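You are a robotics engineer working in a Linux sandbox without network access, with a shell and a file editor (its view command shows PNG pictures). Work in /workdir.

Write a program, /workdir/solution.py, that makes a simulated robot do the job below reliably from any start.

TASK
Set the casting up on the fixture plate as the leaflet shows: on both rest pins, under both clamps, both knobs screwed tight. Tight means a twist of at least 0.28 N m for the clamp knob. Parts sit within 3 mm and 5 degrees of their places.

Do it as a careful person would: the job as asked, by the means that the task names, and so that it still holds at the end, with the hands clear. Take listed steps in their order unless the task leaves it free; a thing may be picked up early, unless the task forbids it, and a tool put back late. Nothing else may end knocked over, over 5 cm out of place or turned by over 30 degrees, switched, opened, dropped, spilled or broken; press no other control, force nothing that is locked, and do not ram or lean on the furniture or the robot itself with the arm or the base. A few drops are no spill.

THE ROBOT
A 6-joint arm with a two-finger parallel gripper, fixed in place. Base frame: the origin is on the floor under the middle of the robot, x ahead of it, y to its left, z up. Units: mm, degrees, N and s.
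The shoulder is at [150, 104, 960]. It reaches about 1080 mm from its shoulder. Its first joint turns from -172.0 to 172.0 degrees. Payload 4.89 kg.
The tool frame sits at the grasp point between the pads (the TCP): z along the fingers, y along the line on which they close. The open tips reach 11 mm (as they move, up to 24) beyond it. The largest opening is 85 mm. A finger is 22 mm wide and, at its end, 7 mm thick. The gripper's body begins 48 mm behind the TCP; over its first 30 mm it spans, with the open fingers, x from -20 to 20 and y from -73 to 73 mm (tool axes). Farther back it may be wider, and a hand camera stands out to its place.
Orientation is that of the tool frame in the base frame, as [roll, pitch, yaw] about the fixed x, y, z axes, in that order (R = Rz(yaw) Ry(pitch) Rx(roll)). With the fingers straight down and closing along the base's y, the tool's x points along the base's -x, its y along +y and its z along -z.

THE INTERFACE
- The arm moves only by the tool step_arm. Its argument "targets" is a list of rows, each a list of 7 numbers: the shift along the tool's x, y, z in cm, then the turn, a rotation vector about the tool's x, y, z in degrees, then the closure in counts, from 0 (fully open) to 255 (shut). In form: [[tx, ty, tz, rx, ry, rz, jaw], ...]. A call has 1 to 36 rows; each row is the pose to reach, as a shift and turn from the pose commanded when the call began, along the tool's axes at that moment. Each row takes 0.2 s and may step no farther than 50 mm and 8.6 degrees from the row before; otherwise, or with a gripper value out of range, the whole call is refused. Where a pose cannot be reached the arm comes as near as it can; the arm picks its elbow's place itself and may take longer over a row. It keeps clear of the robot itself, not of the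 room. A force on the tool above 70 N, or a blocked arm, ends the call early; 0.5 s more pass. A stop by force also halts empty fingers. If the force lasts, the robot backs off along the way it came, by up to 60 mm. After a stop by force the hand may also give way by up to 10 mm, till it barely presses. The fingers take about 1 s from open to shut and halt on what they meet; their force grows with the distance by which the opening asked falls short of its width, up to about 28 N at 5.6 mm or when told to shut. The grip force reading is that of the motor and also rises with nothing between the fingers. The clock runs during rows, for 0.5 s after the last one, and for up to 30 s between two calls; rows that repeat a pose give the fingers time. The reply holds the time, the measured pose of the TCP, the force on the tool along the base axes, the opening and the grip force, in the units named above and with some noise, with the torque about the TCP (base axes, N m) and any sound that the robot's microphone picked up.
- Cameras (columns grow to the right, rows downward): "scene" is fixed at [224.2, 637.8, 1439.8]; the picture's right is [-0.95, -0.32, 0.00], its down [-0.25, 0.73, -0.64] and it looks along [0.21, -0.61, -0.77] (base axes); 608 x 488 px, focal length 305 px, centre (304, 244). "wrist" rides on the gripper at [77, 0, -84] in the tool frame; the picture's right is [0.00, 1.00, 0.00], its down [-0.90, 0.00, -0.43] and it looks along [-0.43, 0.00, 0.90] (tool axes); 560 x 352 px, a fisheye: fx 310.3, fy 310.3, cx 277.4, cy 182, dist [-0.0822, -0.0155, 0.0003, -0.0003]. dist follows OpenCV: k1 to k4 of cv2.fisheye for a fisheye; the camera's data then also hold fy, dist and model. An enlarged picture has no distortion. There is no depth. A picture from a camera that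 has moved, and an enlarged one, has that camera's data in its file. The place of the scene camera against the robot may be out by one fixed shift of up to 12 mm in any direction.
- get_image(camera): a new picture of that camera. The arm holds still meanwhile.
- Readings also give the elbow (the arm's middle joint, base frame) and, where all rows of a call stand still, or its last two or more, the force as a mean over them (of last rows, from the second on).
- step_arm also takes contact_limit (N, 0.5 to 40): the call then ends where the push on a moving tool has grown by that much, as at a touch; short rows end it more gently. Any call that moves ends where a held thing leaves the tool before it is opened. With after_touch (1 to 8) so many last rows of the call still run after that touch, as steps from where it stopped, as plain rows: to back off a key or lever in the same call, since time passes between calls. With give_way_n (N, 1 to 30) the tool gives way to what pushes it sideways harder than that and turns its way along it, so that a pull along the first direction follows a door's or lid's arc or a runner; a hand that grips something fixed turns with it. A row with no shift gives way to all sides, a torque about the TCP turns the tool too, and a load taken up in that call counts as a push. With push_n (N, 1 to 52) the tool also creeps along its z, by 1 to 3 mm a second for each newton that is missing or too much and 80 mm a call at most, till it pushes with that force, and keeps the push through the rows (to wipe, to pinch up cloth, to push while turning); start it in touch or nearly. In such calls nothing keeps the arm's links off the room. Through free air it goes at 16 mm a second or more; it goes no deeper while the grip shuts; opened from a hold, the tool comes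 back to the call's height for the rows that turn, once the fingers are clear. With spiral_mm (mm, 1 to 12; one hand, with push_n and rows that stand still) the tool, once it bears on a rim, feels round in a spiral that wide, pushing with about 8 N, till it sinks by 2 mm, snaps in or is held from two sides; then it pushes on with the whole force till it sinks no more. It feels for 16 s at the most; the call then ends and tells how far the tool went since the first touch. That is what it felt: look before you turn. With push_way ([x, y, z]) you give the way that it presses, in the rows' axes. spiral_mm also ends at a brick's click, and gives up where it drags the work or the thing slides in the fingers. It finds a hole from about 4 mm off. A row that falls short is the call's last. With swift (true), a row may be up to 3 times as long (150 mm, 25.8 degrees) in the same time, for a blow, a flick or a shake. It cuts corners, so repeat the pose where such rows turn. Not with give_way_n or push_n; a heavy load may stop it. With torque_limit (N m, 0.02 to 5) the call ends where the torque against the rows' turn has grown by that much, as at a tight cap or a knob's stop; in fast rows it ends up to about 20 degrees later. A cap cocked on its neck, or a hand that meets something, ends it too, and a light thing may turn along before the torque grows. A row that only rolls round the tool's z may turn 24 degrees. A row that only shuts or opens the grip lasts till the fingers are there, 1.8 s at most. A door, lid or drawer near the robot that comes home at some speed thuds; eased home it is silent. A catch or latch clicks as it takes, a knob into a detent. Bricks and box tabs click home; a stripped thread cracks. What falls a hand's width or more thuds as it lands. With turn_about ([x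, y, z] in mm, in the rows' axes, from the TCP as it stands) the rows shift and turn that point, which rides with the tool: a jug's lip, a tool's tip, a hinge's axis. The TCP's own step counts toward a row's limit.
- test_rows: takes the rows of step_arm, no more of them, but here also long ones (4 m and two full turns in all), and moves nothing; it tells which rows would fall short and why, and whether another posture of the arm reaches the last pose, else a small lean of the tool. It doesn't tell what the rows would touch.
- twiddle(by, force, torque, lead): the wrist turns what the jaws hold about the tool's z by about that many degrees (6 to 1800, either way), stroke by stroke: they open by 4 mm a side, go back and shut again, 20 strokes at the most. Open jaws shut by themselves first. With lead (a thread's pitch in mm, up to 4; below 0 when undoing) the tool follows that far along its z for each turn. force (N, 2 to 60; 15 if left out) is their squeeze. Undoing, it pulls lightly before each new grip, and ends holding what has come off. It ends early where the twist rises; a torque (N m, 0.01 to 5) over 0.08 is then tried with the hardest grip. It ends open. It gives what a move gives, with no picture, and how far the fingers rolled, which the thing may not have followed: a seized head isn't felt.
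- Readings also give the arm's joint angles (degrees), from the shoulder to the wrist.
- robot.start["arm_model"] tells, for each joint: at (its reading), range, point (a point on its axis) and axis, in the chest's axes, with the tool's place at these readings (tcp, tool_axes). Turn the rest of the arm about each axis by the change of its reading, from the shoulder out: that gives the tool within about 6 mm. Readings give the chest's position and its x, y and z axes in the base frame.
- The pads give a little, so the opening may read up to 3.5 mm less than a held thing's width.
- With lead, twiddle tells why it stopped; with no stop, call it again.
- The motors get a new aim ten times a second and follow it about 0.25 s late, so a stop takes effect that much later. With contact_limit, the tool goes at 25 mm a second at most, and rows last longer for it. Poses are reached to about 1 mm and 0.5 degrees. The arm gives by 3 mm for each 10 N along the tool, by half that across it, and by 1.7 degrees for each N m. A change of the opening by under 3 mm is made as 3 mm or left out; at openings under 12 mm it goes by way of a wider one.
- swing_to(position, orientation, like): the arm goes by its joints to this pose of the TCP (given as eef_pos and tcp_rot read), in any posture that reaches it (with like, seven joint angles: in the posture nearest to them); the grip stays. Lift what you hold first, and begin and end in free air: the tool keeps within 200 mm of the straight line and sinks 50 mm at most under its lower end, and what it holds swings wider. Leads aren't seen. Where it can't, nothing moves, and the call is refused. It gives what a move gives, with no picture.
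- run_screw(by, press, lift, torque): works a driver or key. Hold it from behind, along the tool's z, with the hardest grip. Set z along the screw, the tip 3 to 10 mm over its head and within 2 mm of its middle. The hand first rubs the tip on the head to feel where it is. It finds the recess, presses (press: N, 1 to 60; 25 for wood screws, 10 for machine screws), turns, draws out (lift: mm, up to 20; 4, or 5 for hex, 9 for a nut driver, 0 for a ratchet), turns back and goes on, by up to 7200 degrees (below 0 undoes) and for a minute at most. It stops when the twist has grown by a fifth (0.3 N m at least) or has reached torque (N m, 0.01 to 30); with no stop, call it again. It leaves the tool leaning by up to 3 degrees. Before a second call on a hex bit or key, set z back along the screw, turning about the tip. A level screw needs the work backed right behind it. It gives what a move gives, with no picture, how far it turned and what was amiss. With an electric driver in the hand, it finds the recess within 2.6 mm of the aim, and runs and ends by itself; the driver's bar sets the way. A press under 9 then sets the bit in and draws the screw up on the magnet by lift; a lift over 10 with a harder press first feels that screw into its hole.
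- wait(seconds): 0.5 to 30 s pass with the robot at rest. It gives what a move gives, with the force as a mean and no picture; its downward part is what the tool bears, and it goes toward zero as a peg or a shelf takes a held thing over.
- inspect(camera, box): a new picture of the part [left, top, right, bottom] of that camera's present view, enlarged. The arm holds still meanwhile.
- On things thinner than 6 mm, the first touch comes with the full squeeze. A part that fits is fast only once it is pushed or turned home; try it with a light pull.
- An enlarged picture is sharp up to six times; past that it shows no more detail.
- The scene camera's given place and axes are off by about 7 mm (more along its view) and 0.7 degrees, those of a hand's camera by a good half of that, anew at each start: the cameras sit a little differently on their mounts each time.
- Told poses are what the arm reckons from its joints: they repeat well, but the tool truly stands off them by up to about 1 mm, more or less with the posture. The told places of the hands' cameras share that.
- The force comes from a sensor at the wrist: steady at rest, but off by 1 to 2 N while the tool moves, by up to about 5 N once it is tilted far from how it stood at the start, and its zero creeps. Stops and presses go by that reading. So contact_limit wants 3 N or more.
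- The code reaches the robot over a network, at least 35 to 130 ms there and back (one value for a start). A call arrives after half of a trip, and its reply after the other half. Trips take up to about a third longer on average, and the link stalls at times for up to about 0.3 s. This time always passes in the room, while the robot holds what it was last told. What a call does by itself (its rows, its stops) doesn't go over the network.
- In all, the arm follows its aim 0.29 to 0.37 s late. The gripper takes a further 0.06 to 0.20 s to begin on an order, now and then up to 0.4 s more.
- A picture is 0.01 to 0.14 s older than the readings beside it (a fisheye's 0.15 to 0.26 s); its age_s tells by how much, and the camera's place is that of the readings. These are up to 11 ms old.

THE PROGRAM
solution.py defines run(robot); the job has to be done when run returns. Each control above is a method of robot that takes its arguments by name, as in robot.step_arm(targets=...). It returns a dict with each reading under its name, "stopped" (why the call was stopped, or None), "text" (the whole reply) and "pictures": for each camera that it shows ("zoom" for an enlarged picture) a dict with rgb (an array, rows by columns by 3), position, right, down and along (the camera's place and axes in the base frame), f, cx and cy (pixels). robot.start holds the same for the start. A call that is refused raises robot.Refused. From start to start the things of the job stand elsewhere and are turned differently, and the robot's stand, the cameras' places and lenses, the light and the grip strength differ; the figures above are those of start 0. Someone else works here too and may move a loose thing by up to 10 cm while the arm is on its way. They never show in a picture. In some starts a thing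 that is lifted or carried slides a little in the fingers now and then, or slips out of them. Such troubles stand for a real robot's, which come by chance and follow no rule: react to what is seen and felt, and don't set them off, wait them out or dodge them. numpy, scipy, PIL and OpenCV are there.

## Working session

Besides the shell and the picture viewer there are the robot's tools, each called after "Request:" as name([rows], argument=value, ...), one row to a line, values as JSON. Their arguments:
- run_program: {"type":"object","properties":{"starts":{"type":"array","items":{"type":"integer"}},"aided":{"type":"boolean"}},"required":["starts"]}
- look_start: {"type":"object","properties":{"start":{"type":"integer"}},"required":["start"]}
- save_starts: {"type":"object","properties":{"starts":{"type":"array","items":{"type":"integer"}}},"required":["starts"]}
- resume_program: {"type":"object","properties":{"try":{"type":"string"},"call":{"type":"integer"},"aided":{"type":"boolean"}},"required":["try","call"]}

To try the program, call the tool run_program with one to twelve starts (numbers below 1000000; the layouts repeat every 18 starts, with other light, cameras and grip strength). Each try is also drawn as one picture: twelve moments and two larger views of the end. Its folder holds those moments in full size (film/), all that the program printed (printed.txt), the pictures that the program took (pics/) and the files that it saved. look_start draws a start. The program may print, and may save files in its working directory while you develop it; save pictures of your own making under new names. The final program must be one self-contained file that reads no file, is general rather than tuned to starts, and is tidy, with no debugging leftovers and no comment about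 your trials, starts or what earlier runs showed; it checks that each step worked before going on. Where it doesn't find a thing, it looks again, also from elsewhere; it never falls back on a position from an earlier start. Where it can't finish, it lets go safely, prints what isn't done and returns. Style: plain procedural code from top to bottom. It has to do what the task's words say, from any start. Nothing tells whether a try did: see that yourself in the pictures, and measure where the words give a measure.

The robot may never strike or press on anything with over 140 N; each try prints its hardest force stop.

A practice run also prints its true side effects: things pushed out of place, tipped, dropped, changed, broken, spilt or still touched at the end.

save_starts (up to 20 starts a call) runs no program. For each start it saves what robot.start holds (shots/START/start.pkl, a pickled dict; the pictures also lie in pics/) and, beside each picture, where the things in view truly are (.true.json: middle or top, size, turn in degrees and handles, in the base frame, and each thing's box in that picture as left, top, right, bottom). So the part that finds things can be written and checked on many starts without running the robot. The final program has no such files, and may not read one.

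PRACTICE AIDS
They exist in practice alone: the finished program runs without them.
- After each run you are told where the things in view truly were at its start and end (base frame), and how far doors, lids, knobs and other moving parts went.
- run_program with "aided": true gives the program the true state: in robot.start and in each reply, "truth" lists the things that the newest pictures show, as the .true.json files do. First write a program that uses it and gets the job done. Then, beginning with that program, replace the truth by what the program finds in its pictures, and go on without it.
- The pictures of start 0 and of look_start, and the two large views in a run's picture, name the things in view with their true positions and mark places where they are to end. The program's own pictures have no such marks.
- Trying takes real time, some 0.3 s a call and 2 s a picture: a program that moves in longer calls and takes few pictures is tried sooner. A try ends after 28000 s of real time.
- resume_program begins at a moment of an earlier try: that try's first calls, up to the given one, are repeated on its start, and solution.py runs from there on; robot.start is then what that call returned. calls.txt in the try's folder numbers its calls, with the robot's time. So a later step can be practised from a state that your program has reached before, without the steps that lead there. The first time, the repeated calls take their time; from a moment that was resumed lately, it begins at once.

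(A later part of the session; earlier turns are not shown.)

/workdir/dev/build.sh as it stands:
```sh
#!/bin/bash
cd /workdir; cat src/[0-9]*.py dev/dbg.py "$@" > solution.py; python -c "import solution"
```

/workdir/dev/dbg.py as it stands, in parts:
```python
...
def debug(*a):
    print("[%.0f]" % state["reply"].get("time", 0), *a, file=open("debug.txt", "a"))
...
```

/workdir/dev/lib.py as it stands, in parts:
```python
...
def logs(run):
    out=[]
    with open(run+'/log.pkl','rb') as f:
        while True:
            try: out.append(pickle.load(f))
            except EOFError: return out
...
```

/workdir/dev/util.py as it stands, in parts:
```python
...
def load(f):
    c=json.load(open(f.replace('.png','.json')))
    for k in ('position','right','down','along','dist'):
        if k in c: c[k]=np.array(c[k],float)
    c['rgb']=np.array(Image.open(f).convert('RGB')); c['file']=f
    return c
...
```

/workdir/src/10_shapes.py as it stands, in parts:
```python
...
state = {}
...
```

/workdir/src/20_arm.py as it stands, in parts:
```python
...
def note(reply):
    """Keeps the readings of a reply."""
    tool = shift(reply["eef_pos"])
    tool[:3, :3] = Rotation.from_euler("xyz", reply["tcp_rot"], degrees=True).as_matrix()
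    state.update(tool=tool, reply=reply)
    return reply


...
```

Request:
run_program(starts=[2,4,10,11], aided=true)

```text
start 2: the program ran to its end; ended at 983 s after 303 calls; force stops 0; side effects: none; picture: runs/011_start2/film.png
truly, at the start (base frame, mm): bearing casting middle [457.0, 628.0, 761.0], turned -149.0 degrees; rest pin middle [478.0, 328.0, 763.0], turned 161.0 degrees; heel clamp middle [743.0, 30.0, 754.0], turned 68.0 degrees; rest pin middle [602.0, 436.0, 763.0], turned 163.0 degrees; heel clamp middle [774.0, 321.0, 754.0], turned 3.0 degrees; clamp knob middle [660.0, 117.0, 760.0], turned 1.0 degrees; clamp knob middle [921.0, 112.0, 760.0], turned 169.0 degrees
truly, at the end (base frame, mm): bearing casting middle [658.0, 290.0, 790.0], turned 132.0 degrees; heel clamp middle [606.0, 347.0, 785.0], turned 132.0 degrees; rest pin middle [684.0, 261.0, 770.0], turned 46.0 degrees; heel clamp middle [711.0, 231.0, 785.0], turned -48.0 degrees; clamp knob middle [608.0, 345.0, 817.0], turned 106.0 degrees; clamp knob middle [709.0, 233.0, 817.0], turned -103.0 degrees; leaflet middle [876.0, 482.0, 879.0], turned -51.0 degrees
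Setback: the part in the hand doesn't look as it should
The casting is clamped and both knobs are tight.

start 4: the program ran to its end; ended at 977 s after 293 calls; force stops 0; side effects: none; picture: runs/011_start4/film.png
truly, at the start (base frame, mm): bearing casting middle [294.0, 765.0, 757.0], turned 124.0 degrees; rest pin middle [327.0, 500.0, 759.0], turned -51.0 degrees; heel clamp middle [794.0, 457.0, 750.0], turned -105.0 degrees; rest pin middle [585.0, 475.0, 754.0], turned -17.0 degrees; heel clamp middle [684.0, 363.0, 761.0], turned 3.0 degrees; clamp knob middle [627.0, 443.0, 756.0], turned -1.0 degrees; clamp knob middle [519.0, 526.0, 756.0], turned -119.0 degrees
truly, at the end (base frame, mm): bearing casting middle [480.0, 434.0, 786.0], turned -42.0 degrees; heel clamp middle [538.0, 382.0, 781.0], turned -45.0 degrees; rest pin middle [509.0, 409.0, 766.0], turned -95.0 degrees; heel clamp middle [422.0, 487.0, 781.0], turned 138.0 degrees; clamp knob middle [424.0, 484.0, 813.0], turned 100.0 degrees; clamp knob middle [536.0, 384.0, 813.0], turned -64.0 degrees; leaflet middle [619.0, 662.0, 875.0], turned -42.0 degrees
The casting is clamped and both knobs are tight.

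start 10: the program ran to its end; ended at 1222 s after 582 calls; force stops 0; side effects: none; picture: runs/011_start10/film.png
truly, at the start (base frame, mm): bearing casting middle [28.0, 612.0, 753.0], turned 163.0 degrees; rest pin middle [260.0, 783.0, 755.0], turned -95.0 degrees; heel clamp middle [644.0, 836.0, 746.0], turned 178.0 degrees; rest pin middle [369.0, 729.0, 751.0], turned 115.0 degrees; heel clamp middle [493.0, 680.0, 755.0], turned 46.0 degrees; clamp knob middle [396.0, 790.0, 752.0], turned 3.0 degrees; clamp knob middle [496.0, 582.0, 752.0], turned 105.0 degrees
truly, at the end (base frame, mm): bearing casting middle [364.0, 652.0, 783.0], turned 3.0 degrees; rest pin middle [326.0, 650.0, 763.0], turned -141.0 degrees; heel clamp middle [644.0, 836.0, 746.0], turned 178.0 degrees; rest pin middle [402.0, 654.0, 763.0], turned 47.0 degrees; heel clamp middle [286.0, 649.0, 777.0], turned -177.0 degrees; clamp knob middle [396.0, 790.0, 752.0], turned 3.0 degrees; clamp knob middle [496.0, 582.0, 752.0], turned 105.0 degrees; leaflet middle [297.0, 946.0, 871.0], turned 1.0 degrees
Setback: the hand can't get at the clamp
Setback: the hand can't get at the clamp
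Setback: the hand can't get at the clamp
Setback: the hand can't get at the clamp
Setback: the hand can't get at the clamp
Setback: the hand can't get at the clamp
Setback: the hand can't get at the clamp
Setback: the hand can't get at the clamp
Setback: the hand can't get at the clamp
Setback: the hand can't get at the clamp
Setback: the hand can't get at the clamp
Setback: the hand can't get at the clamp
Setback: the hand can't get at the clamp
Setback: the hand can't get at the clamp
Not done: the second clamp isn't in its place; the first knob isn't in its place; the second knob isn't in its place

start 11: the program ran to its end; ended at 2078 s after 851 calls; force stops 0; side effects: none; picture: runs/011_start11/film.png
truly, at the start (base frame, mm): bearing casting middle [275.0, 468.0, 745.0], turned 59.0 degrees; rest pin middle [535.0, 650.0, 747.0], turned 119.0 degrees; heel clamp middle [838.0, 556.0, 738.0], turned 160.0 degrees; heel clamp middle [410.0, 604.0, 746.0], turned 93.0 degrees; clamp knob middle [712.0, 557.0, 743.0], turned -49.0 degrees; clamp knob middle [603.0, 439.0, 743.0], turned 161.0 degrees
truly, at the end (base frame, mm): bearing casting middle [426.0, 563.0, 774.0], turned -13.0 degrees; heel clamp middle [499.0, 540.0, 765.0], turned -93.0 degrees; rest pin middle [463.0, 554.0, 754.0], turned 136.0 degrees; heel clamp middle [350.0, 580.0, 768.0], turned 167.0 degrees; clamp knob middle [499.0, 546.0, 801.0], turned 78.0 degrees; clamp knob middle [353.0, 580.0, 800.0], turned 168.0 degrees
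Setback: a part has shifted
Setback: stopped in row 8: the held thing left the tool; the commanded pose is now the measured one
Setback: stopped in row 8: the held thing left the tool; the commanded pose is now the measured one
Setback: stopped in row 8: the held thing left the tool; the commanded pose is now the measured one
Setback: stopped in row 5: the force on the tool changed by as much as was asked; the commanded pose now lies on the row's line, as far along as the tool got
Setback: stopped in row 8: the held thing left the tool; the commanded pose is now the measured one
Setback: stopped in row 8: the held thing left the tool; the commanded pose is now the measured one
Setback: stopped in row 5: the force on the tool changed by as much as was asked; the commanded pose now lies on the row's line, as far along as the tool got
Setback: stopped in row 6: the force on the tool changed by as much as was asked; the commanded pose now lies on the row's line, as far along as the tool got
Setback: stopped in row 6: the force on the tool changed by as much as was asked; the commanded pose now lies on the row's line, as far along as the tool got
Setback: stopped in row 4: the force on the tool changed by as much as was asked; the commanded pose now lies on the row's line, as far along as the tool got
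Setback: the clamp is no longer where it was
Setback: stopped in row 7: the force on the tool changed by as much as was asked; the commanded pose now lies on the row's line, as far along as the tool got
Setback: stopped in row 6: the force on the tool changed by as much as was asked; the commanded pose now lies on the row's line, as far along as the tool got
Not done: the second clamp isn't in its place
```

```bash
cd /workdir; cat > dev/show.sh <<'E'
#!/bin/bash
# show.sh run [from] [to] [pattern]
awk -F'[][]' -v a=${2:-0} -v b=${3:-99999} '$2>=a && $2<=b' /workdir/runs/$1/debug.txt | grep -E "${4:-.}" | sed -e 's/  */ /g; s/\[ /[/g; s/ \]/]/g; s/stopped in row/row/; s/; the commanded.*//' | cut -c1-200
E
chmod +x dev/show.sh; dev/show.sh 011_start11 120 1020
```

```text
[124] check [0.15 0.37 0.02 -0. -0. -0.11] 0.98 err [-0.85 -0.19 -0.71] tilt 4.6/5
[129] shut 26.0 [-0.3 0. -0.41]
[132] in hand clamp [-0.19 -0.38 -0.11 -0.03 -0.02 -0.16] 0.96 0.97 err [-0.66 -0.88 -1.41] tilt 4.7/5 err [-0.29 -0.69 -1.29] tilt 4.7/5
[139] in hand clamp [0.27 0.31 0.23 0. -0.13 -0.03] 0.96 0.98 err [0.26 -0.55 -0.89] tilt 22.9/23 err [-0.07 -0.37 -1.21] tilt 23.0/23
[144] down 0.3 [-0.2, 1.1, -1.3] row 8: the force on
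[159] examine clamp [270. -211. -1.] ('clamp', 'err [-1.17 -0.44 -1.44] tilt 23.0/23', 0.93)
[159] plan pin drawback 2 width 24 leans 0 0 rooms [6 36] [5.48 36.] to [-38. 0. -13.] 0
[170] check [0.12 -0.07 -0. -0. -0. -1.45] 0.97 err [-0.47 -0.14 -0.99] tilt 0.4/0
[176] shut 23.5 [-0.77 -0. -0.56]
[178] in hand pin [-0.12 -0.24 -0.05 0.01 0.11 -0.] 0.87 0.89 err [-0.64 -0.02 -0.69] tilt 0.6/0 err [-0.37 -0.1 -0.64] tilt 0.6/0
[182] in hand pin [-0.01 0.12 -0.07 0.03 -0.05 0.] 0.84 0.86 err [-0.62 -0.86 -1.03] tilt 0.3/1 err [-0.66 -0.74 -0.97] tilt 0.3/1
[186] in [0.28 0.28 0.46 0.38 -0.04 -0.01] [0.8, 0.1, 0.8] row 12: the force o
[202] seat pin first rest pin 0.98 [0.34 0. 0.36] err [-0.72 0.09 -0.82] tilt 0.4/0
[202] plan pin drawback 2 width 24 leans 0 0 rooms [6 36] [5.48 36.] to [38. 0. -13.] 0
[210] check [0.28 0.07 0.01 -0.01 -0. 1.06] 0.97 err [-0.27 -0.36 -1.34] tilt 0.4/0
[215] shut 24.1 [0.62 -0. -0.61]
[218] in hand pin [-0.18 0.14 -0.17 0.05 0.17 0.] 0.89 0.88 err [-0.44 -0.58 -1.74] tilt 0.6/1 err [-0.53 -0.32 -1.57] tilt 0.5/1
[224] in hand pin [-0.01 -0.51 0. -0. -0.13 -0.] 0.86 0.85 err [-0.88 -0.34 -1.07] tilt 0.2/1 err [-0.76 -0.84 -1.07] tilt 0.3/1
[229] in [0.36 -0.08 0.05 0.09 -0.14 0.29] [1.7, -1.9, 2.6] 
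[244] seat pin second rest pin 0.99 [0.05 0.03 0.24] err [-0.51 -0.22 -0.79] tilt 0.2/0
[244] plan casting drawback 5 width 42 leans 0 0 rooms [6 54] [6 54] to [0. 0. 9.] 0
[252] check [0.04 -0.2 -0.04 -0.02 0.01 0.04] 0.95 err [-1.11 -0.29 -0.22] tilt 0.4/0
[258] shut 41.2 [-0.6 -0. -0.31]
[260] in hand casting [0.51 0.02 0.2 -0.01 0.33 0.02] 0.91 0.91 err [0.05 -0.44 -0.12] tilt 0.4/0 err [-0.18 -0.79 -0.32] tilt 0.5/0
[266] in hand casting [-0.26 -0.14 -0.16 0. -0.15 -0.03] 0.87 0.9 err [-0.94 -0.46 -1.12] tilt 0.2/1 err [-0.76 -0.65 -0.95] tilt 0.3/1
[271] in [0.21 0.19 0.37 0.2 -0.06 -0.2] [0.4, -0.5, -0.2] 
[286] seat casting casting 0.95 [0.43 0.33 1.52] err [-0.55 -0.48 -0.49] tilt 1.5/0
[286] plan clamp drawback 22 width 26 leans 23 0 rooms [6 38] [6 38] to [-75. 0. 0.] 0
[294] check [0.61 0.16 0.08 -0. -0.02 0.15] 0.92 err [-1.17 -0.44 -1.44] tilt 23.0/23
[300] shut 26.0 [-0.36 -0. 0.03]
[302] in hand clamp [-1.19 -0.22 0.29 0.05 -0.84 -0.19] 0.88 0.97 err [-0.63 -0.02 -1.5] tilt 23.2/23 err [0.28 0.29 -1.37] tilt 24.0/23
[310] in hand clamp [0.04 0.25 -0.13 0.07 -0.04 -0.08] 0.91 0.91 err [-1.45 -0.16 -1.35] tilt 0.2/1 err [-1.47 -0.44 -1.22] tilt 0.1/1
[316] in [-0.51 -0.12 0.12 -0.21 -0.07 0.26] [0.2, 0.4, 1.9] 
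[332] seat clamp first clamp 0.95 [0.09 0.11 0.97] err [-0.87 -0.16 -1.22] tilt 1.0/0
[332] plan clamp drawback 26 width 26 leans 21 22 rooms [6 38] [6 38] to [263. -216. -31.] 23
[339] check [-0.22 -0.16 -0.05 -0.01 -0. -0.48] 0.88 err [-0.88 -0.71 -1.26] tilt 24.0/23
[344] shut 26.0 [0.57 -0. -0.31]
[347] in hand clamp [-0.21 -0.17 -0.16 -0.12 -0.42 -0.07] 0.98 0.99 err [-0.39 -0.58 -1.29] tilt 24.2/23 err [-0.44 -0.75 -1.03] tilt 23.8/23
[351] in hand clamp [-0.06 -0.29 -0.07 -0.07 -0.05 -0.02] 0.99 1.0 err [-0.68 -0.33 -1.13] tilt 22.7/22 err [-0.52 -0.58 -1.04] tilt 22.6/22
[355] down 0.89 [-0.7, 0.5, -1.5] row 8: the force on
[371] examine clamp [271. -210. 0.] ('clamp', 'err [-1.12 0.27 -0.21] tilt 24.4/23', 0.87)
[371] plan clamp drawback 24 width 26 leans 24 0 rooms [6 38] [6 38] to [75. 0. 0.] 0
[382] check [0.29 -0.02 -0.07 -0.01 -0.02 -0.27] 0.88 err [-1.12 0.27 -0.21] tilt 24.4/23
[387] shut 26.0 [0.92 -0. -0.08]
[389] in hand clamp [-1.3 -0.21 0.19 0.1 -0.63 -0.2] 0.84 0.99 err [-0.94 -0.51 -0.12] tilt 24.3/23 err [-0.06 -0.22 -0.78] tilt 23.7/23
[396] in hand clamp [-0.39 -0.23 -0.22 0.12 -0.02 -0.08] 0.99 1.0 err [0.06 0.28 -0.85] tilt 0.3/1 err [-0.27 0.56 -0.64] tilt 0.3/1
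[402] in [0.25 -0.43 -0. -0.09 -0.03 0.27] [2.6, -1.8, 2.1] 
[422] seat clamp second clamp 1.0 [0.5 -0.04 0.39] err [-0.46 0.46 -1.36] tilt 0.4/0
[422] plan knob drawback 6 width 36 leans 0 0 rooms [6 48] [6 48] to [-75. 0. 37.] 0
[432] check [-0. 0.54 0.04 0. 0. -0.05] 0.88 err [-0.1 -0.43 -0.53] tilt 0.4/0
[437] shut 36.1 [-0.37 0. 0.66]
[440] in hand knob [-0.34 -0.2 -0.35 -0. 0.27 -0.03] 1.0 1.0 err [-0.76 -0.82 -0.73] tilt 0.3/0 err [-0.64 -0.38 -0.38] tilt 0.1/0
[445] in hand knob [0.08 -0.1 -0.01 -0. -0.17 -0.01] 0.94 0.95 err [-0.12 0.25 -0.88] tilt 0.0/0 err [0.04 0.25 -0.87] tilt 0.2/0
[449] in [0.56 0.73 7.95 0.07 0.08 -0.27] [1.8, 2.2, 3.3] 
[455] first turn [0.41 0.08 7.25 -0.41 0.06 159.43] [6.7, 6.6, 5.0] [-0.04, 0.18, 0.06] None
[474] seat knob first knob 0.97 [0.58 6.98 0.25] err [-0.51 -0.46 -0.34] tilt 0.2/0
[553] twiddle 900.0 [0.61 0.29 -2.03 0.6 -1.1 0.96] None
[622] twiddle 900.0 [0.61 0.39 -1.4 0.72 0.02 0.56] None
[650] twiddle 180.0 [0.71 0.59 -0.58 0.3 -0.1 -9.1] the twist at the wrist rose to the torque asked for
[664] seat knob first knob 0.89 [0.74 0.46 1.27] err [-0.31 -0.56 0.14] tilt 1.3/0
[664] plan knob drawback 2 width 36 leans 1 0 rooms [6 48] [6 48] to [75. 0. 37.] 0
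[675] check [0.03 -0.06 0.04 -0. -0.01 0.45] 0.89 err [-0.13 0.21 -0.52] tilt 1.2/0
[680] shut 36.1 [0.62 0. 0.47]
[682] in hand knob [-0.01 -0.03 -0.09 0.04 -0.15 -0.07] 0.95 0.98 err [-0.94 -0.64 -0.72] tilt 1.4/0 err [-0.96 -0.67 -0.64] tilt 1.3/0
[688] in hand knob [-0.11 -0.15 -0.14 0.02 0.02 -0.06] 0.9 0.9 err [-0.33 -0.2 -1.15] tilt 0.2/1 err [-0.32 -0.01 -1.] tilt 0.2/1
[692] in [0.25 -0.08 7.92 -0.09 0.25 0.21] [1.3, 0.1, 2.7] 
[699] first turn [0.13 -0.29 7.22 -0.35 0.13 160.11] [2.7, -3.2, 5.3] [-0.36, 0.24, 0.06] None
[714] seat knob second knob 0.83 [0.37 6.44 0.35] err [-0.42 -0.86 -0.89] tilt 0.3/0
[791] twiddle 900.0 [0.39 -0.25 -1.18 0.57 -0.96 0.49] None
[861] twiddle 900.0 [0.39 -0.25 -3.66 -0.58 0.01 1.23] None
[880] twiddle 121.0 [0.19 -0.05 -0.73 0.01 -0.11 -104.68] the twist at the wrist rose to the torque asked for
[894] seat knob second knob 0.93 [0.33 0.22 0.42] err [-0.58 -0.74 -1.1] tilt 0.4/0
[902] seat casting casting 0.94 [0.14 0.17 1.28] err [-0.75 -0.8 -0.66] tilt 1.3/0
[908] seat clamp first clamp 0.92 [0.66 -0.52 0.7] err [-0.21 -0.85 -0.84] tilt 0.7/0
[917] seat clamp None 0.14 [5.47 -2.21 5.75] err [5.41 3.4 0.53] tilt 5.7/9
[917] SETBACK a part has shifted
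[925] leaflet 1.81 [86.53 195.13 2.02]
[925] rack 1.9 [-220.25 90.53 -0.36]
[925] bar 1.88 [184.99 9.34 89.74]
[936] seat casting casting 0.92 [0.33 0.3 0.88] err [-0.52 -0.29 -0.52] tilt 0.9/0
[942] seat clamp first clamp 0.92 [0.27 -0.17 0.15] err [-0.78 -0.07 -0.49] tilt 0.1/0
[951] seat knob first knob 0.79 [0.49 0.43 2.26] err [-0.53 -0.78 0.12] tilt 2.3/0
[959] seat knob second knob 0.97 [0.32 0.36 0.33] err [-0.37 -0.72 -0.96] tilt 0.3/0
[966] examine clamp [84. -27. 17.] ('clamp', 'err [-0.74 -0.65 -1.2] tilt 8.9/9', 0.89)
[966] plan clamp drawback 42 width 26 leans 2 11 rooms [6 38] [6 38] to [75. 0. 0.] 0
[975] check [-0.36 -0.24 0.01 -0. -0. 0.22] 1.0 err [-0.74 -0.65 -1.2] tilt 8.9/9
[980] shut 26.0 [0.58 0. -0.03]
[983] SETBACK row 8: the held thing left the tool
[1002] leaflet 1.81 [87.01 195.24 2.08]
[1002] rack 1.91 [-219.97 90.52 -0.]
[1002] bar 1.9 [185.02 9.59 89.41]
[1012] seat casting casting 0.92 [0.4 0.32 1.24] err [-0.4 -0.2 -0.5] tilt 1.2/0
```

View /workdir/runs/011_start11/film.png

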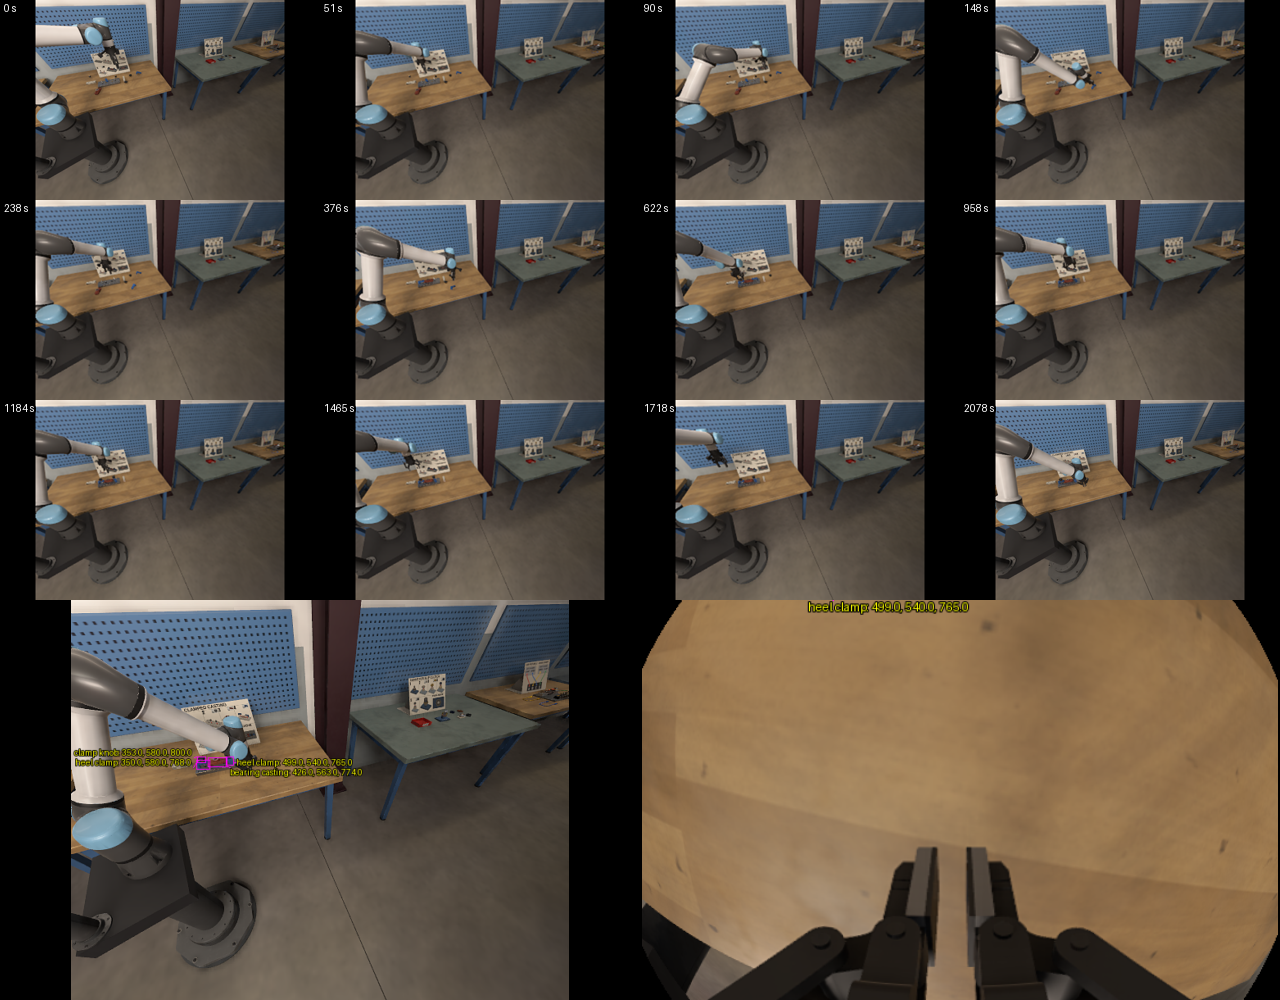

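```bash
cd /workdir/dev; cat > yaws.py <<'E'
from lib import *
for r in sys.argv[1:]:
    for e in logs('/workdir/runs/'+r):
        if e['tag']=='seated' and e['thing']['kind'] in('clamp','knob') and e['state']['reply']['time']<1000:
            P=e['state']['things'][0]['pose']
            print(r,e['state']['reply']['time'],e['thing']['kind'],round(np.degrees(np.arctan2(P[1,0],P[0,0])),1),[(t['yaw'],t['tilt']) for t in e['state']['truth'] if 'heel' in t['name']])
E
python yaws.py 011_start11 011_start4 011_start2; grep -n -E ' (69|7|8)[0-9.]+ s' ../runs/011_start11/calls.txt | awk '$2>690 && $2<890' | tr '\n' ';'; ./show.sh 011_start2 0 2000 'in hand|SETB|plan|twid'
```

```text
011_start11 332.2 clamp -12.9 [(160.0, 23), (167.0, 0)]
011_start11 421.6 clamp -12.9 [(-13.0, 0), (167.0, 0)]
011_start11 473.6 knob -12.9 [(-13.0, 0), (167.0, 0)]
011_start11 663.8 knob -12.9 [(-54.0, 0), (167.0, 0)]
011_start11 714.4 knob -12.9 [(-79.0, 9), (167.0, 0)]
011_start11 893.6 knob -12.9 [(-79.0, 9), (167.0, 0)]
011_start11 908.1 clamp -12.9 [(-79.0, 9), (167.0, 0)]
011_start11 916.8 clamp -12.9 [(-79.0, 9), (167.0, 0)]
011_start11 942.3 clamp -12.9 [(-79.0, 9), (167.0, 0)]
011_start11 950.8 knob -12.9 [(-79.0, 9), (167.0, 0)]
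011_start11 959.3 knob -12.9 [(-79.0, 9), (167.0, 0)]
011_start4 410.8 clamp -41.8 [(-105.0, 23), (138.0, 0)]
011_start4 454.8 clamp -41.8 [(-42.0, 0), (138.0, 0)]
011_start4 502.9 knob -41.8 [(-42.0, 0), (138.0, 0)]
011_start4 693.2 knob -41.8 [(-45.0, 0), (138.0, 0)]
011_start4 744.0 knob -41.8 [(-45.0, 0), (138.0, 0)]
011_start4 938.6 knob -41.8 [(-45.0, 0), (138.0, 0)]
011_start4 964.9 clamp -41.8 [(-45.0, 0), (138.0, 0)]
011_start4 977.4 clamp -41.8 [(-45.0, 0), (138.0, 0)]
011_start2 436.3 clamp -48.0 [(132.0, 0), (3.0, 23)]
011_start2 479.0 clamp -48.0 [(132.0, 0), (-48.0, 0)]
011_start2 525.9 knob -48.0 [(132.0, 0), (-48.0, 0)]
011_start2 716.1 knob -48.0 [(132.0, 0), (-48.0, 0)]
011_start2 765.8 knob -48.0 [(132.0, 0), (-48.0, 0)]
011_start2 954.3 knob -48.0 [(132.0, 0), (-48.0, 0)]
011_start2 970.4 clamp -48.0 [(132.0, 0), (-48.0, 0)]
011_start2 983.0 clamp -48.0 [(132.0, 0), (-48.0, 0)]
251:251 690.2 s step_arm;252:252 692.5 s step_arm;253:253 697.3 s step_arm;254:254 699.0 s step_arm;255:255 701.0 s step_arm;256:256 703.9 s step_arm;257:257 705.9 s step_arm;258:258 707.7 s step_arm;259:259 707.8 s inspect;260:260 712.6 s step_arm;261:261 714.4 s step_arm;262:262 714.4 s inspect;263:263 716.8 s step_arm;264:264 719.0 s step_arm;265:265 722.3 s step_arm;266:266 791.2 s twiddle;267:267 792.4 s step_arm;268:268 861.3 s twiddle;269:269 862.4 s step_arm;270:270 880.3 s twiddle;271:271 883.2 s step_arm;272:272 885.1 s step_arm;273:273 887.0 s step_arm;274:274 887.0 s inspect;[125] plan pin drawback 3 width 24 leans 0 0 rooms [6 36] [5.48 36.] to [-38. 0. -13.] 0
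[143] in hand pin [-0.05 0.11 -0.07 0. -0.08 0.] 0.92 0.92 err [-0.24 -0.73 0.46] tilt 0.1/0 err [-0.25 -0.61 0.53] tilt 0.2/0
[147] in hand pin [0. 0.02 -0.03 -0.01 0.01 0.] 0.9 0.91 err [0.02 0.09 -0.27] tilt 0.2/0 err [0.02 0.1 -0.24] tilt 0.2/0
[168] plan pin drawback 7 width 24 leans 0 0 rooms [4.51 36.] [5.48 36.] to [38. -0. -13.] 0
[181] in hand pin [-0.13 -0. -0.1 -0.01 0.13 0.] 0.9 0.86 err [-0.16 -0.37 0.14] tilt 0.5/0 err [-0.14 -0.21 0.24] tilt 0.4/0
[188] in hand pin [0.36 0.16 1.28 0.01 -0.05 -0.] 0.73 0.86 err [0.05 -0.87 0.84] tilt 0.1/1 err [-0.17 -0.53 -0.44] tilt 0.1/1
[208] plan casting drawback 5 width 42 leans 0 0 rooms [6 54] [6 54] to [-0. -0. 9.] 0
[223] in hand casting [-0.03 -0.31 0.01 0.01 0.04 0.17] 0.91 0.9 err [0.15 -0.59 -0.3] tilt 0.4/0 err [0.34 -0.83 -0.32] tilt 0.4/0
[230] in hand casting [-4.3 0.3 6.51 0.03 -21.93 -0.08] 0.25 0.51 err [-4.72 3.91 5.1] tilt 1.0/23 err [-5.27 4.99 -2.52] tilt 22.9/23
[230] SETBACK the part in the hand doesn't look as it should
[343] plan casting drawback 41 width 37 leans 1 0 rooms [4.02 49.] [4.02 49.] to [-0. -0. 9.] 0
[362] in hand casting [-0.19 0.13 -0.08 -0.05 0.43 0.17] 0.91 0.92 err [-0.59 -0.99 0.2] tilt 0.9/0 err [-0.33 -0.8 0.29] tilt 0.5/0
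[366] in hand casting [-0.05 -0.24 0. 0.02 0.27 0.06] 0.93 0.96 err [-0.24 0.11 0.38] tilt 0.2/0 err [-0.04 -0.04 0.38] tilt 0.2/0
[386] plan clamp drawback 24 width 26 leans 23 0 rooms [6 38] [6 38] to [-75. -0. 0.] 0
[406] in hand clamp [-0.08 -0.04 0.01 0.1 0.11 -0.07] 0.99 0.99 err [0.04 -0.58 -0.12] tilt 23.2/23 err [-0.01 -0.67 -0.17] tilt 23.3/23
[413] in hand clamp [-0.49 0.02 -0.33 0.04 0.17 -0.] 0.96 0.97 err [-0.51 0.32 -0.09] tilt 0.2/0 err [-0.12 -0.07 0.25] tilt 0.4/0
[436] plan clamp drawback 19 width 26 leans 12 11 rooms [6 38] [6 38] to [75. -0. 0.] 0
[453] in hand clamp [-0.1 -0.06 -0.18 0.02 0.1 -0.04] 1.0 0.71 err [0.43 0.02 -0.14] tilt 23.5/23 err [0.52 -0.03 0.07] tilt 23.5/23
[457] in hand clamp [0.01 0.31 -0.1 0.04 -0. -0.02] 1.0 1.0 err [0.24 -1.06 -0.5] tilt 0.2/0 err [0.48 -0.86 -0.4] tilt 0.2/0
[479] plan knob drawback 1 width 36 leans 0 0 rooms [6 48] [6 48] to [-75. -0. 37.] 0
[494] in hand knob [-0.1 0.15 -0.1 0.01 0.19 0.01] 0.97 0.97 err [0.07 0.2 -0.14] tilt 0.4/0 err [0.22 0.35 -0.04] tilt 0.2/0
[500] in hand knob [0.82 -0.21 3.66 -0. 0.58 -0.01] 0.12 1.0 err [0.26 0. 4.16] tilt 0.3/1 err [0.88 -0.36 0.5] tilt 0.9/1
[604] twiddle 900.0 [-0.7 0.06 -1.78 -0.07 -0.49 0.65] None
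[673] twiddle 900.0 [-0.6 -0.14 -1.55 0.33 0.16 -0.08] None
[702] twiddle 164.0 [-0. 0.06 -0.83 0.13 -0.06 54.87] the twist at the wrist rose to the torque asked for
[716] plan knob drawback 1 width 36 leans 1 0 rooms [6 48] [6 48] to [75. -0. 37.] 0
[731] in hand knob [-0.18 0.35 -0.34 0.02 -0.04 -0.01] 1.0 0.95 err [0.04 -0.97 -1.28] tilt 0.4/0 err [0.27 -0.66 -0.94] tilt 0.4/0
[736] in hand knob [-0.03 -0.04 -0.12 0.01 -0.02 -0.02] 0.95 0.93 err [0.23 0.37 -0.84] tilt 0.3/1 err [0.26 0.4 -0.72] tilt 0.3/1
[843] twiddle 900.0 [-0.44 0.06 -2.07 0.84 -0.2 0.57] None
[913] twiddle 900.0 [-0.34 0.16 -1.74 -0.38 -0.38 0.32] None
[941] twiddle 171.0 [-0.34 -0.24 -1.12 -0.16 0.16 -6.93] the twist at the wrist rose to the torque asked for
```

```bash
cd /workdir; awk '$2>600 && $2<655' runs/011_start11/calls.txt; cat > dev/x_res.py <<'E'
def load_state(run, t):
    f = open("/workdir/runs/%s/log.pkl" % run, "rb"); last = None
    while True:
        try: e = _pk.load(f)
        except EOFError: break
        if e["state"]["reply"]["time"] > t: break
        last = e
    state.update(last["state"])
    for p in state.get("overview", []): p["smooth"] = cv2.GaussianBlur(p["rgb"].astype(np.float32), (0, 0), 1.0)
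E
cat > dev/run_x4.py <<'E'
def run(robot):
    load_state("011_start11", 623)
    def tr(tag):
        r = robot.get_image(camera="scene"); r2 = robot.get_image(camera="wrist")
        debug(tag, sorted({(t["name"][:6], t["yaw"], t["tilt"], t["centre"][2]) for t in r["truth"] + r2["truth"] if "heel" in t["name"] or "cast" in t["name"]}))
    tr("start")
    for tq in (.05, .08, .15, .3, .5):
        r = note(robot.twiddle(by=400, force=20, torque=tq, lead=1.25))
        tr((tq, r["fingers rolled"], r["strokes"], r["stopped"]))
        note(robot.wait(seconds=15)); tr("waited")
E
dev/build.sh dev/x_res.py dev/run_x4.py
```

```text
230 621.7 s twiddle
231 622.9 s step_arm
232 650.3 s twiddle
233 653.2 s step_arm
```

Request:
resume_program(try="011_start11", call=231, aided=true)

```text
start 11: the program ran to its end; ended at 773 s after 32 calls; force stops 0; side effects: none; picture: runs/012_start11/film.png
truly, at the start (base frame, mm): bearing casting middle [275.0, 468.0, 745.0], turned 59.0 degrees; rest pin middle [535.0, 650.0, 747.0], turned 119.0 degrees; heel clamp middle [838.0, 556.0, 738.0], turned 160.0 degrees; heel clamp middle [410.0, 604.0, 746.0], turned 93.0 degrees; clamp knob middle [712.0, 557.0, 743.0], turned -49.0 degrees; clamp knob middle [603.0, 439.0, 743.0], turned 161.0 degrees
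truly, at the end (base frame, mm): bearing casting middle [426.0, 563.0, 774.0], turned -13.0 degrees; heel clamp middle [502.0, 544.0, 769.0], turned -14.0 degrees; heel clamp middle [350.0, 580.0, 768.0], turned 167.0 degrees; clamp knob middle [712.0, 557.0, 743.0], turned -49.0 degrees; clamp knob middle [353.0, 580.0, 801.0], turned -178.0 degrees; leaflet middle [573.0, 826.0, 863.0], turned -11.0 degrees
```

```bash
cd /workdir; cut -c1-250 runs/012_start11/debug.txt; ls pics | head -20; ls runs/00[1-5]*/pics | head -40 | tr '\n' ' '
```

```text
[474] start [('bearin', -13.0, 0, 774.0), ('heel c', -13.0, 0, 769.0), ('heel c', 167.0, 0, 769.0)]
[641] (0.05, 105.0, 3, 'the twist at the wrist rose to the torque asked for') [('bearin', -13.0, 0, 774.0), ('heel c', -13.0, 0, 769.0), ('heel c', 167.0, 0, 768.0)]
[657] waited [('bearin', -13.0, 0, 774.0), ('heel c', -13.0, 0, 769.0), ('heel c', 167.0, 0, 768.0)]
[670] (0.08, 0.0, 2, 'the twist at the wrist rose to the torque asked for') [('bearin', -13.0, 0, 774.0), ('heel c', -13.0, 0, 769.0), ('heel c', 167.0, 0, 768.0)]
[686] waited [('bearin', -13.0, 0, 774.0), ('heel c', -13.0, 0, 769.0), ('heel c', 167.0, 0, 768.0)]
[699] (0.15, 0.0, 2, 'the twist at the wrist rose to the torque asked for') [('bearin', -13.0, 0, 774.0), ('heel c', -13.0, 0, 769.0), ('heel c', 167.0, 0, 768.0)]
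[715] waited [('bearin', -13.0, 0, 774.0), ('heel c', -13.0, 0, 769.0), ('heel c', 167.0, 0, 768.0)]
[728] (0.3, 7.0, 2, 'the twist at the wrist rose to the torque asked for') [('bearin', -13.0, 0, 774.0), ('heel c', -14.0, 0, 769.0), ('heel c', 167.0, 0, 768.0)]
[744] waited [('bearin', -13.0, 0, 774.0), ('heel c', -14.0, 0, 769.0), ('heel c', 167.0, 0, 768.0)]
[758] (0.5, 0.0, 2, 'the twist at the wrist rose to the torque asked for') [('bearin', -13.0, 0, 774.0), ('heel c', -14.0, 0, 769.0), ('heel c', 167.0, 0, 768.0)]
[773] waited [('bearin', -13.0, 0, 774.0), ('heel c', -14.0, 0, 769.0), ('heel c', 167.0, 0, 768.0)]
runs/002_start1/pics: 000_scene.json 000_scene.png 000_wrist.json 000_wrist.png  runs/003_start12/pics: 000_scene.json 000_scene.png 000_wrist.json 000_wrist.png 001_zoom.json 001_zoom.png 002_zoom.json 002_zoom.png 004_wrist.json 004_wrist.png 005_zoom.json 005_zoom.png 006_zoom.json 006_zoom.png 007_zoom.json 007_zoom.png 009_wrist.json 009_wrist.png 010_zoom.json 010_zoom.png 012_zoom.json 012_zoom.png 013_zoom.json 013_zoom.png 014_zoom.json 014_zoom.png  runs/004_start12/pics: 000_scene.json 000_scene.png 000_wrist.json 000_wrist.png 003_zoom.json 
```

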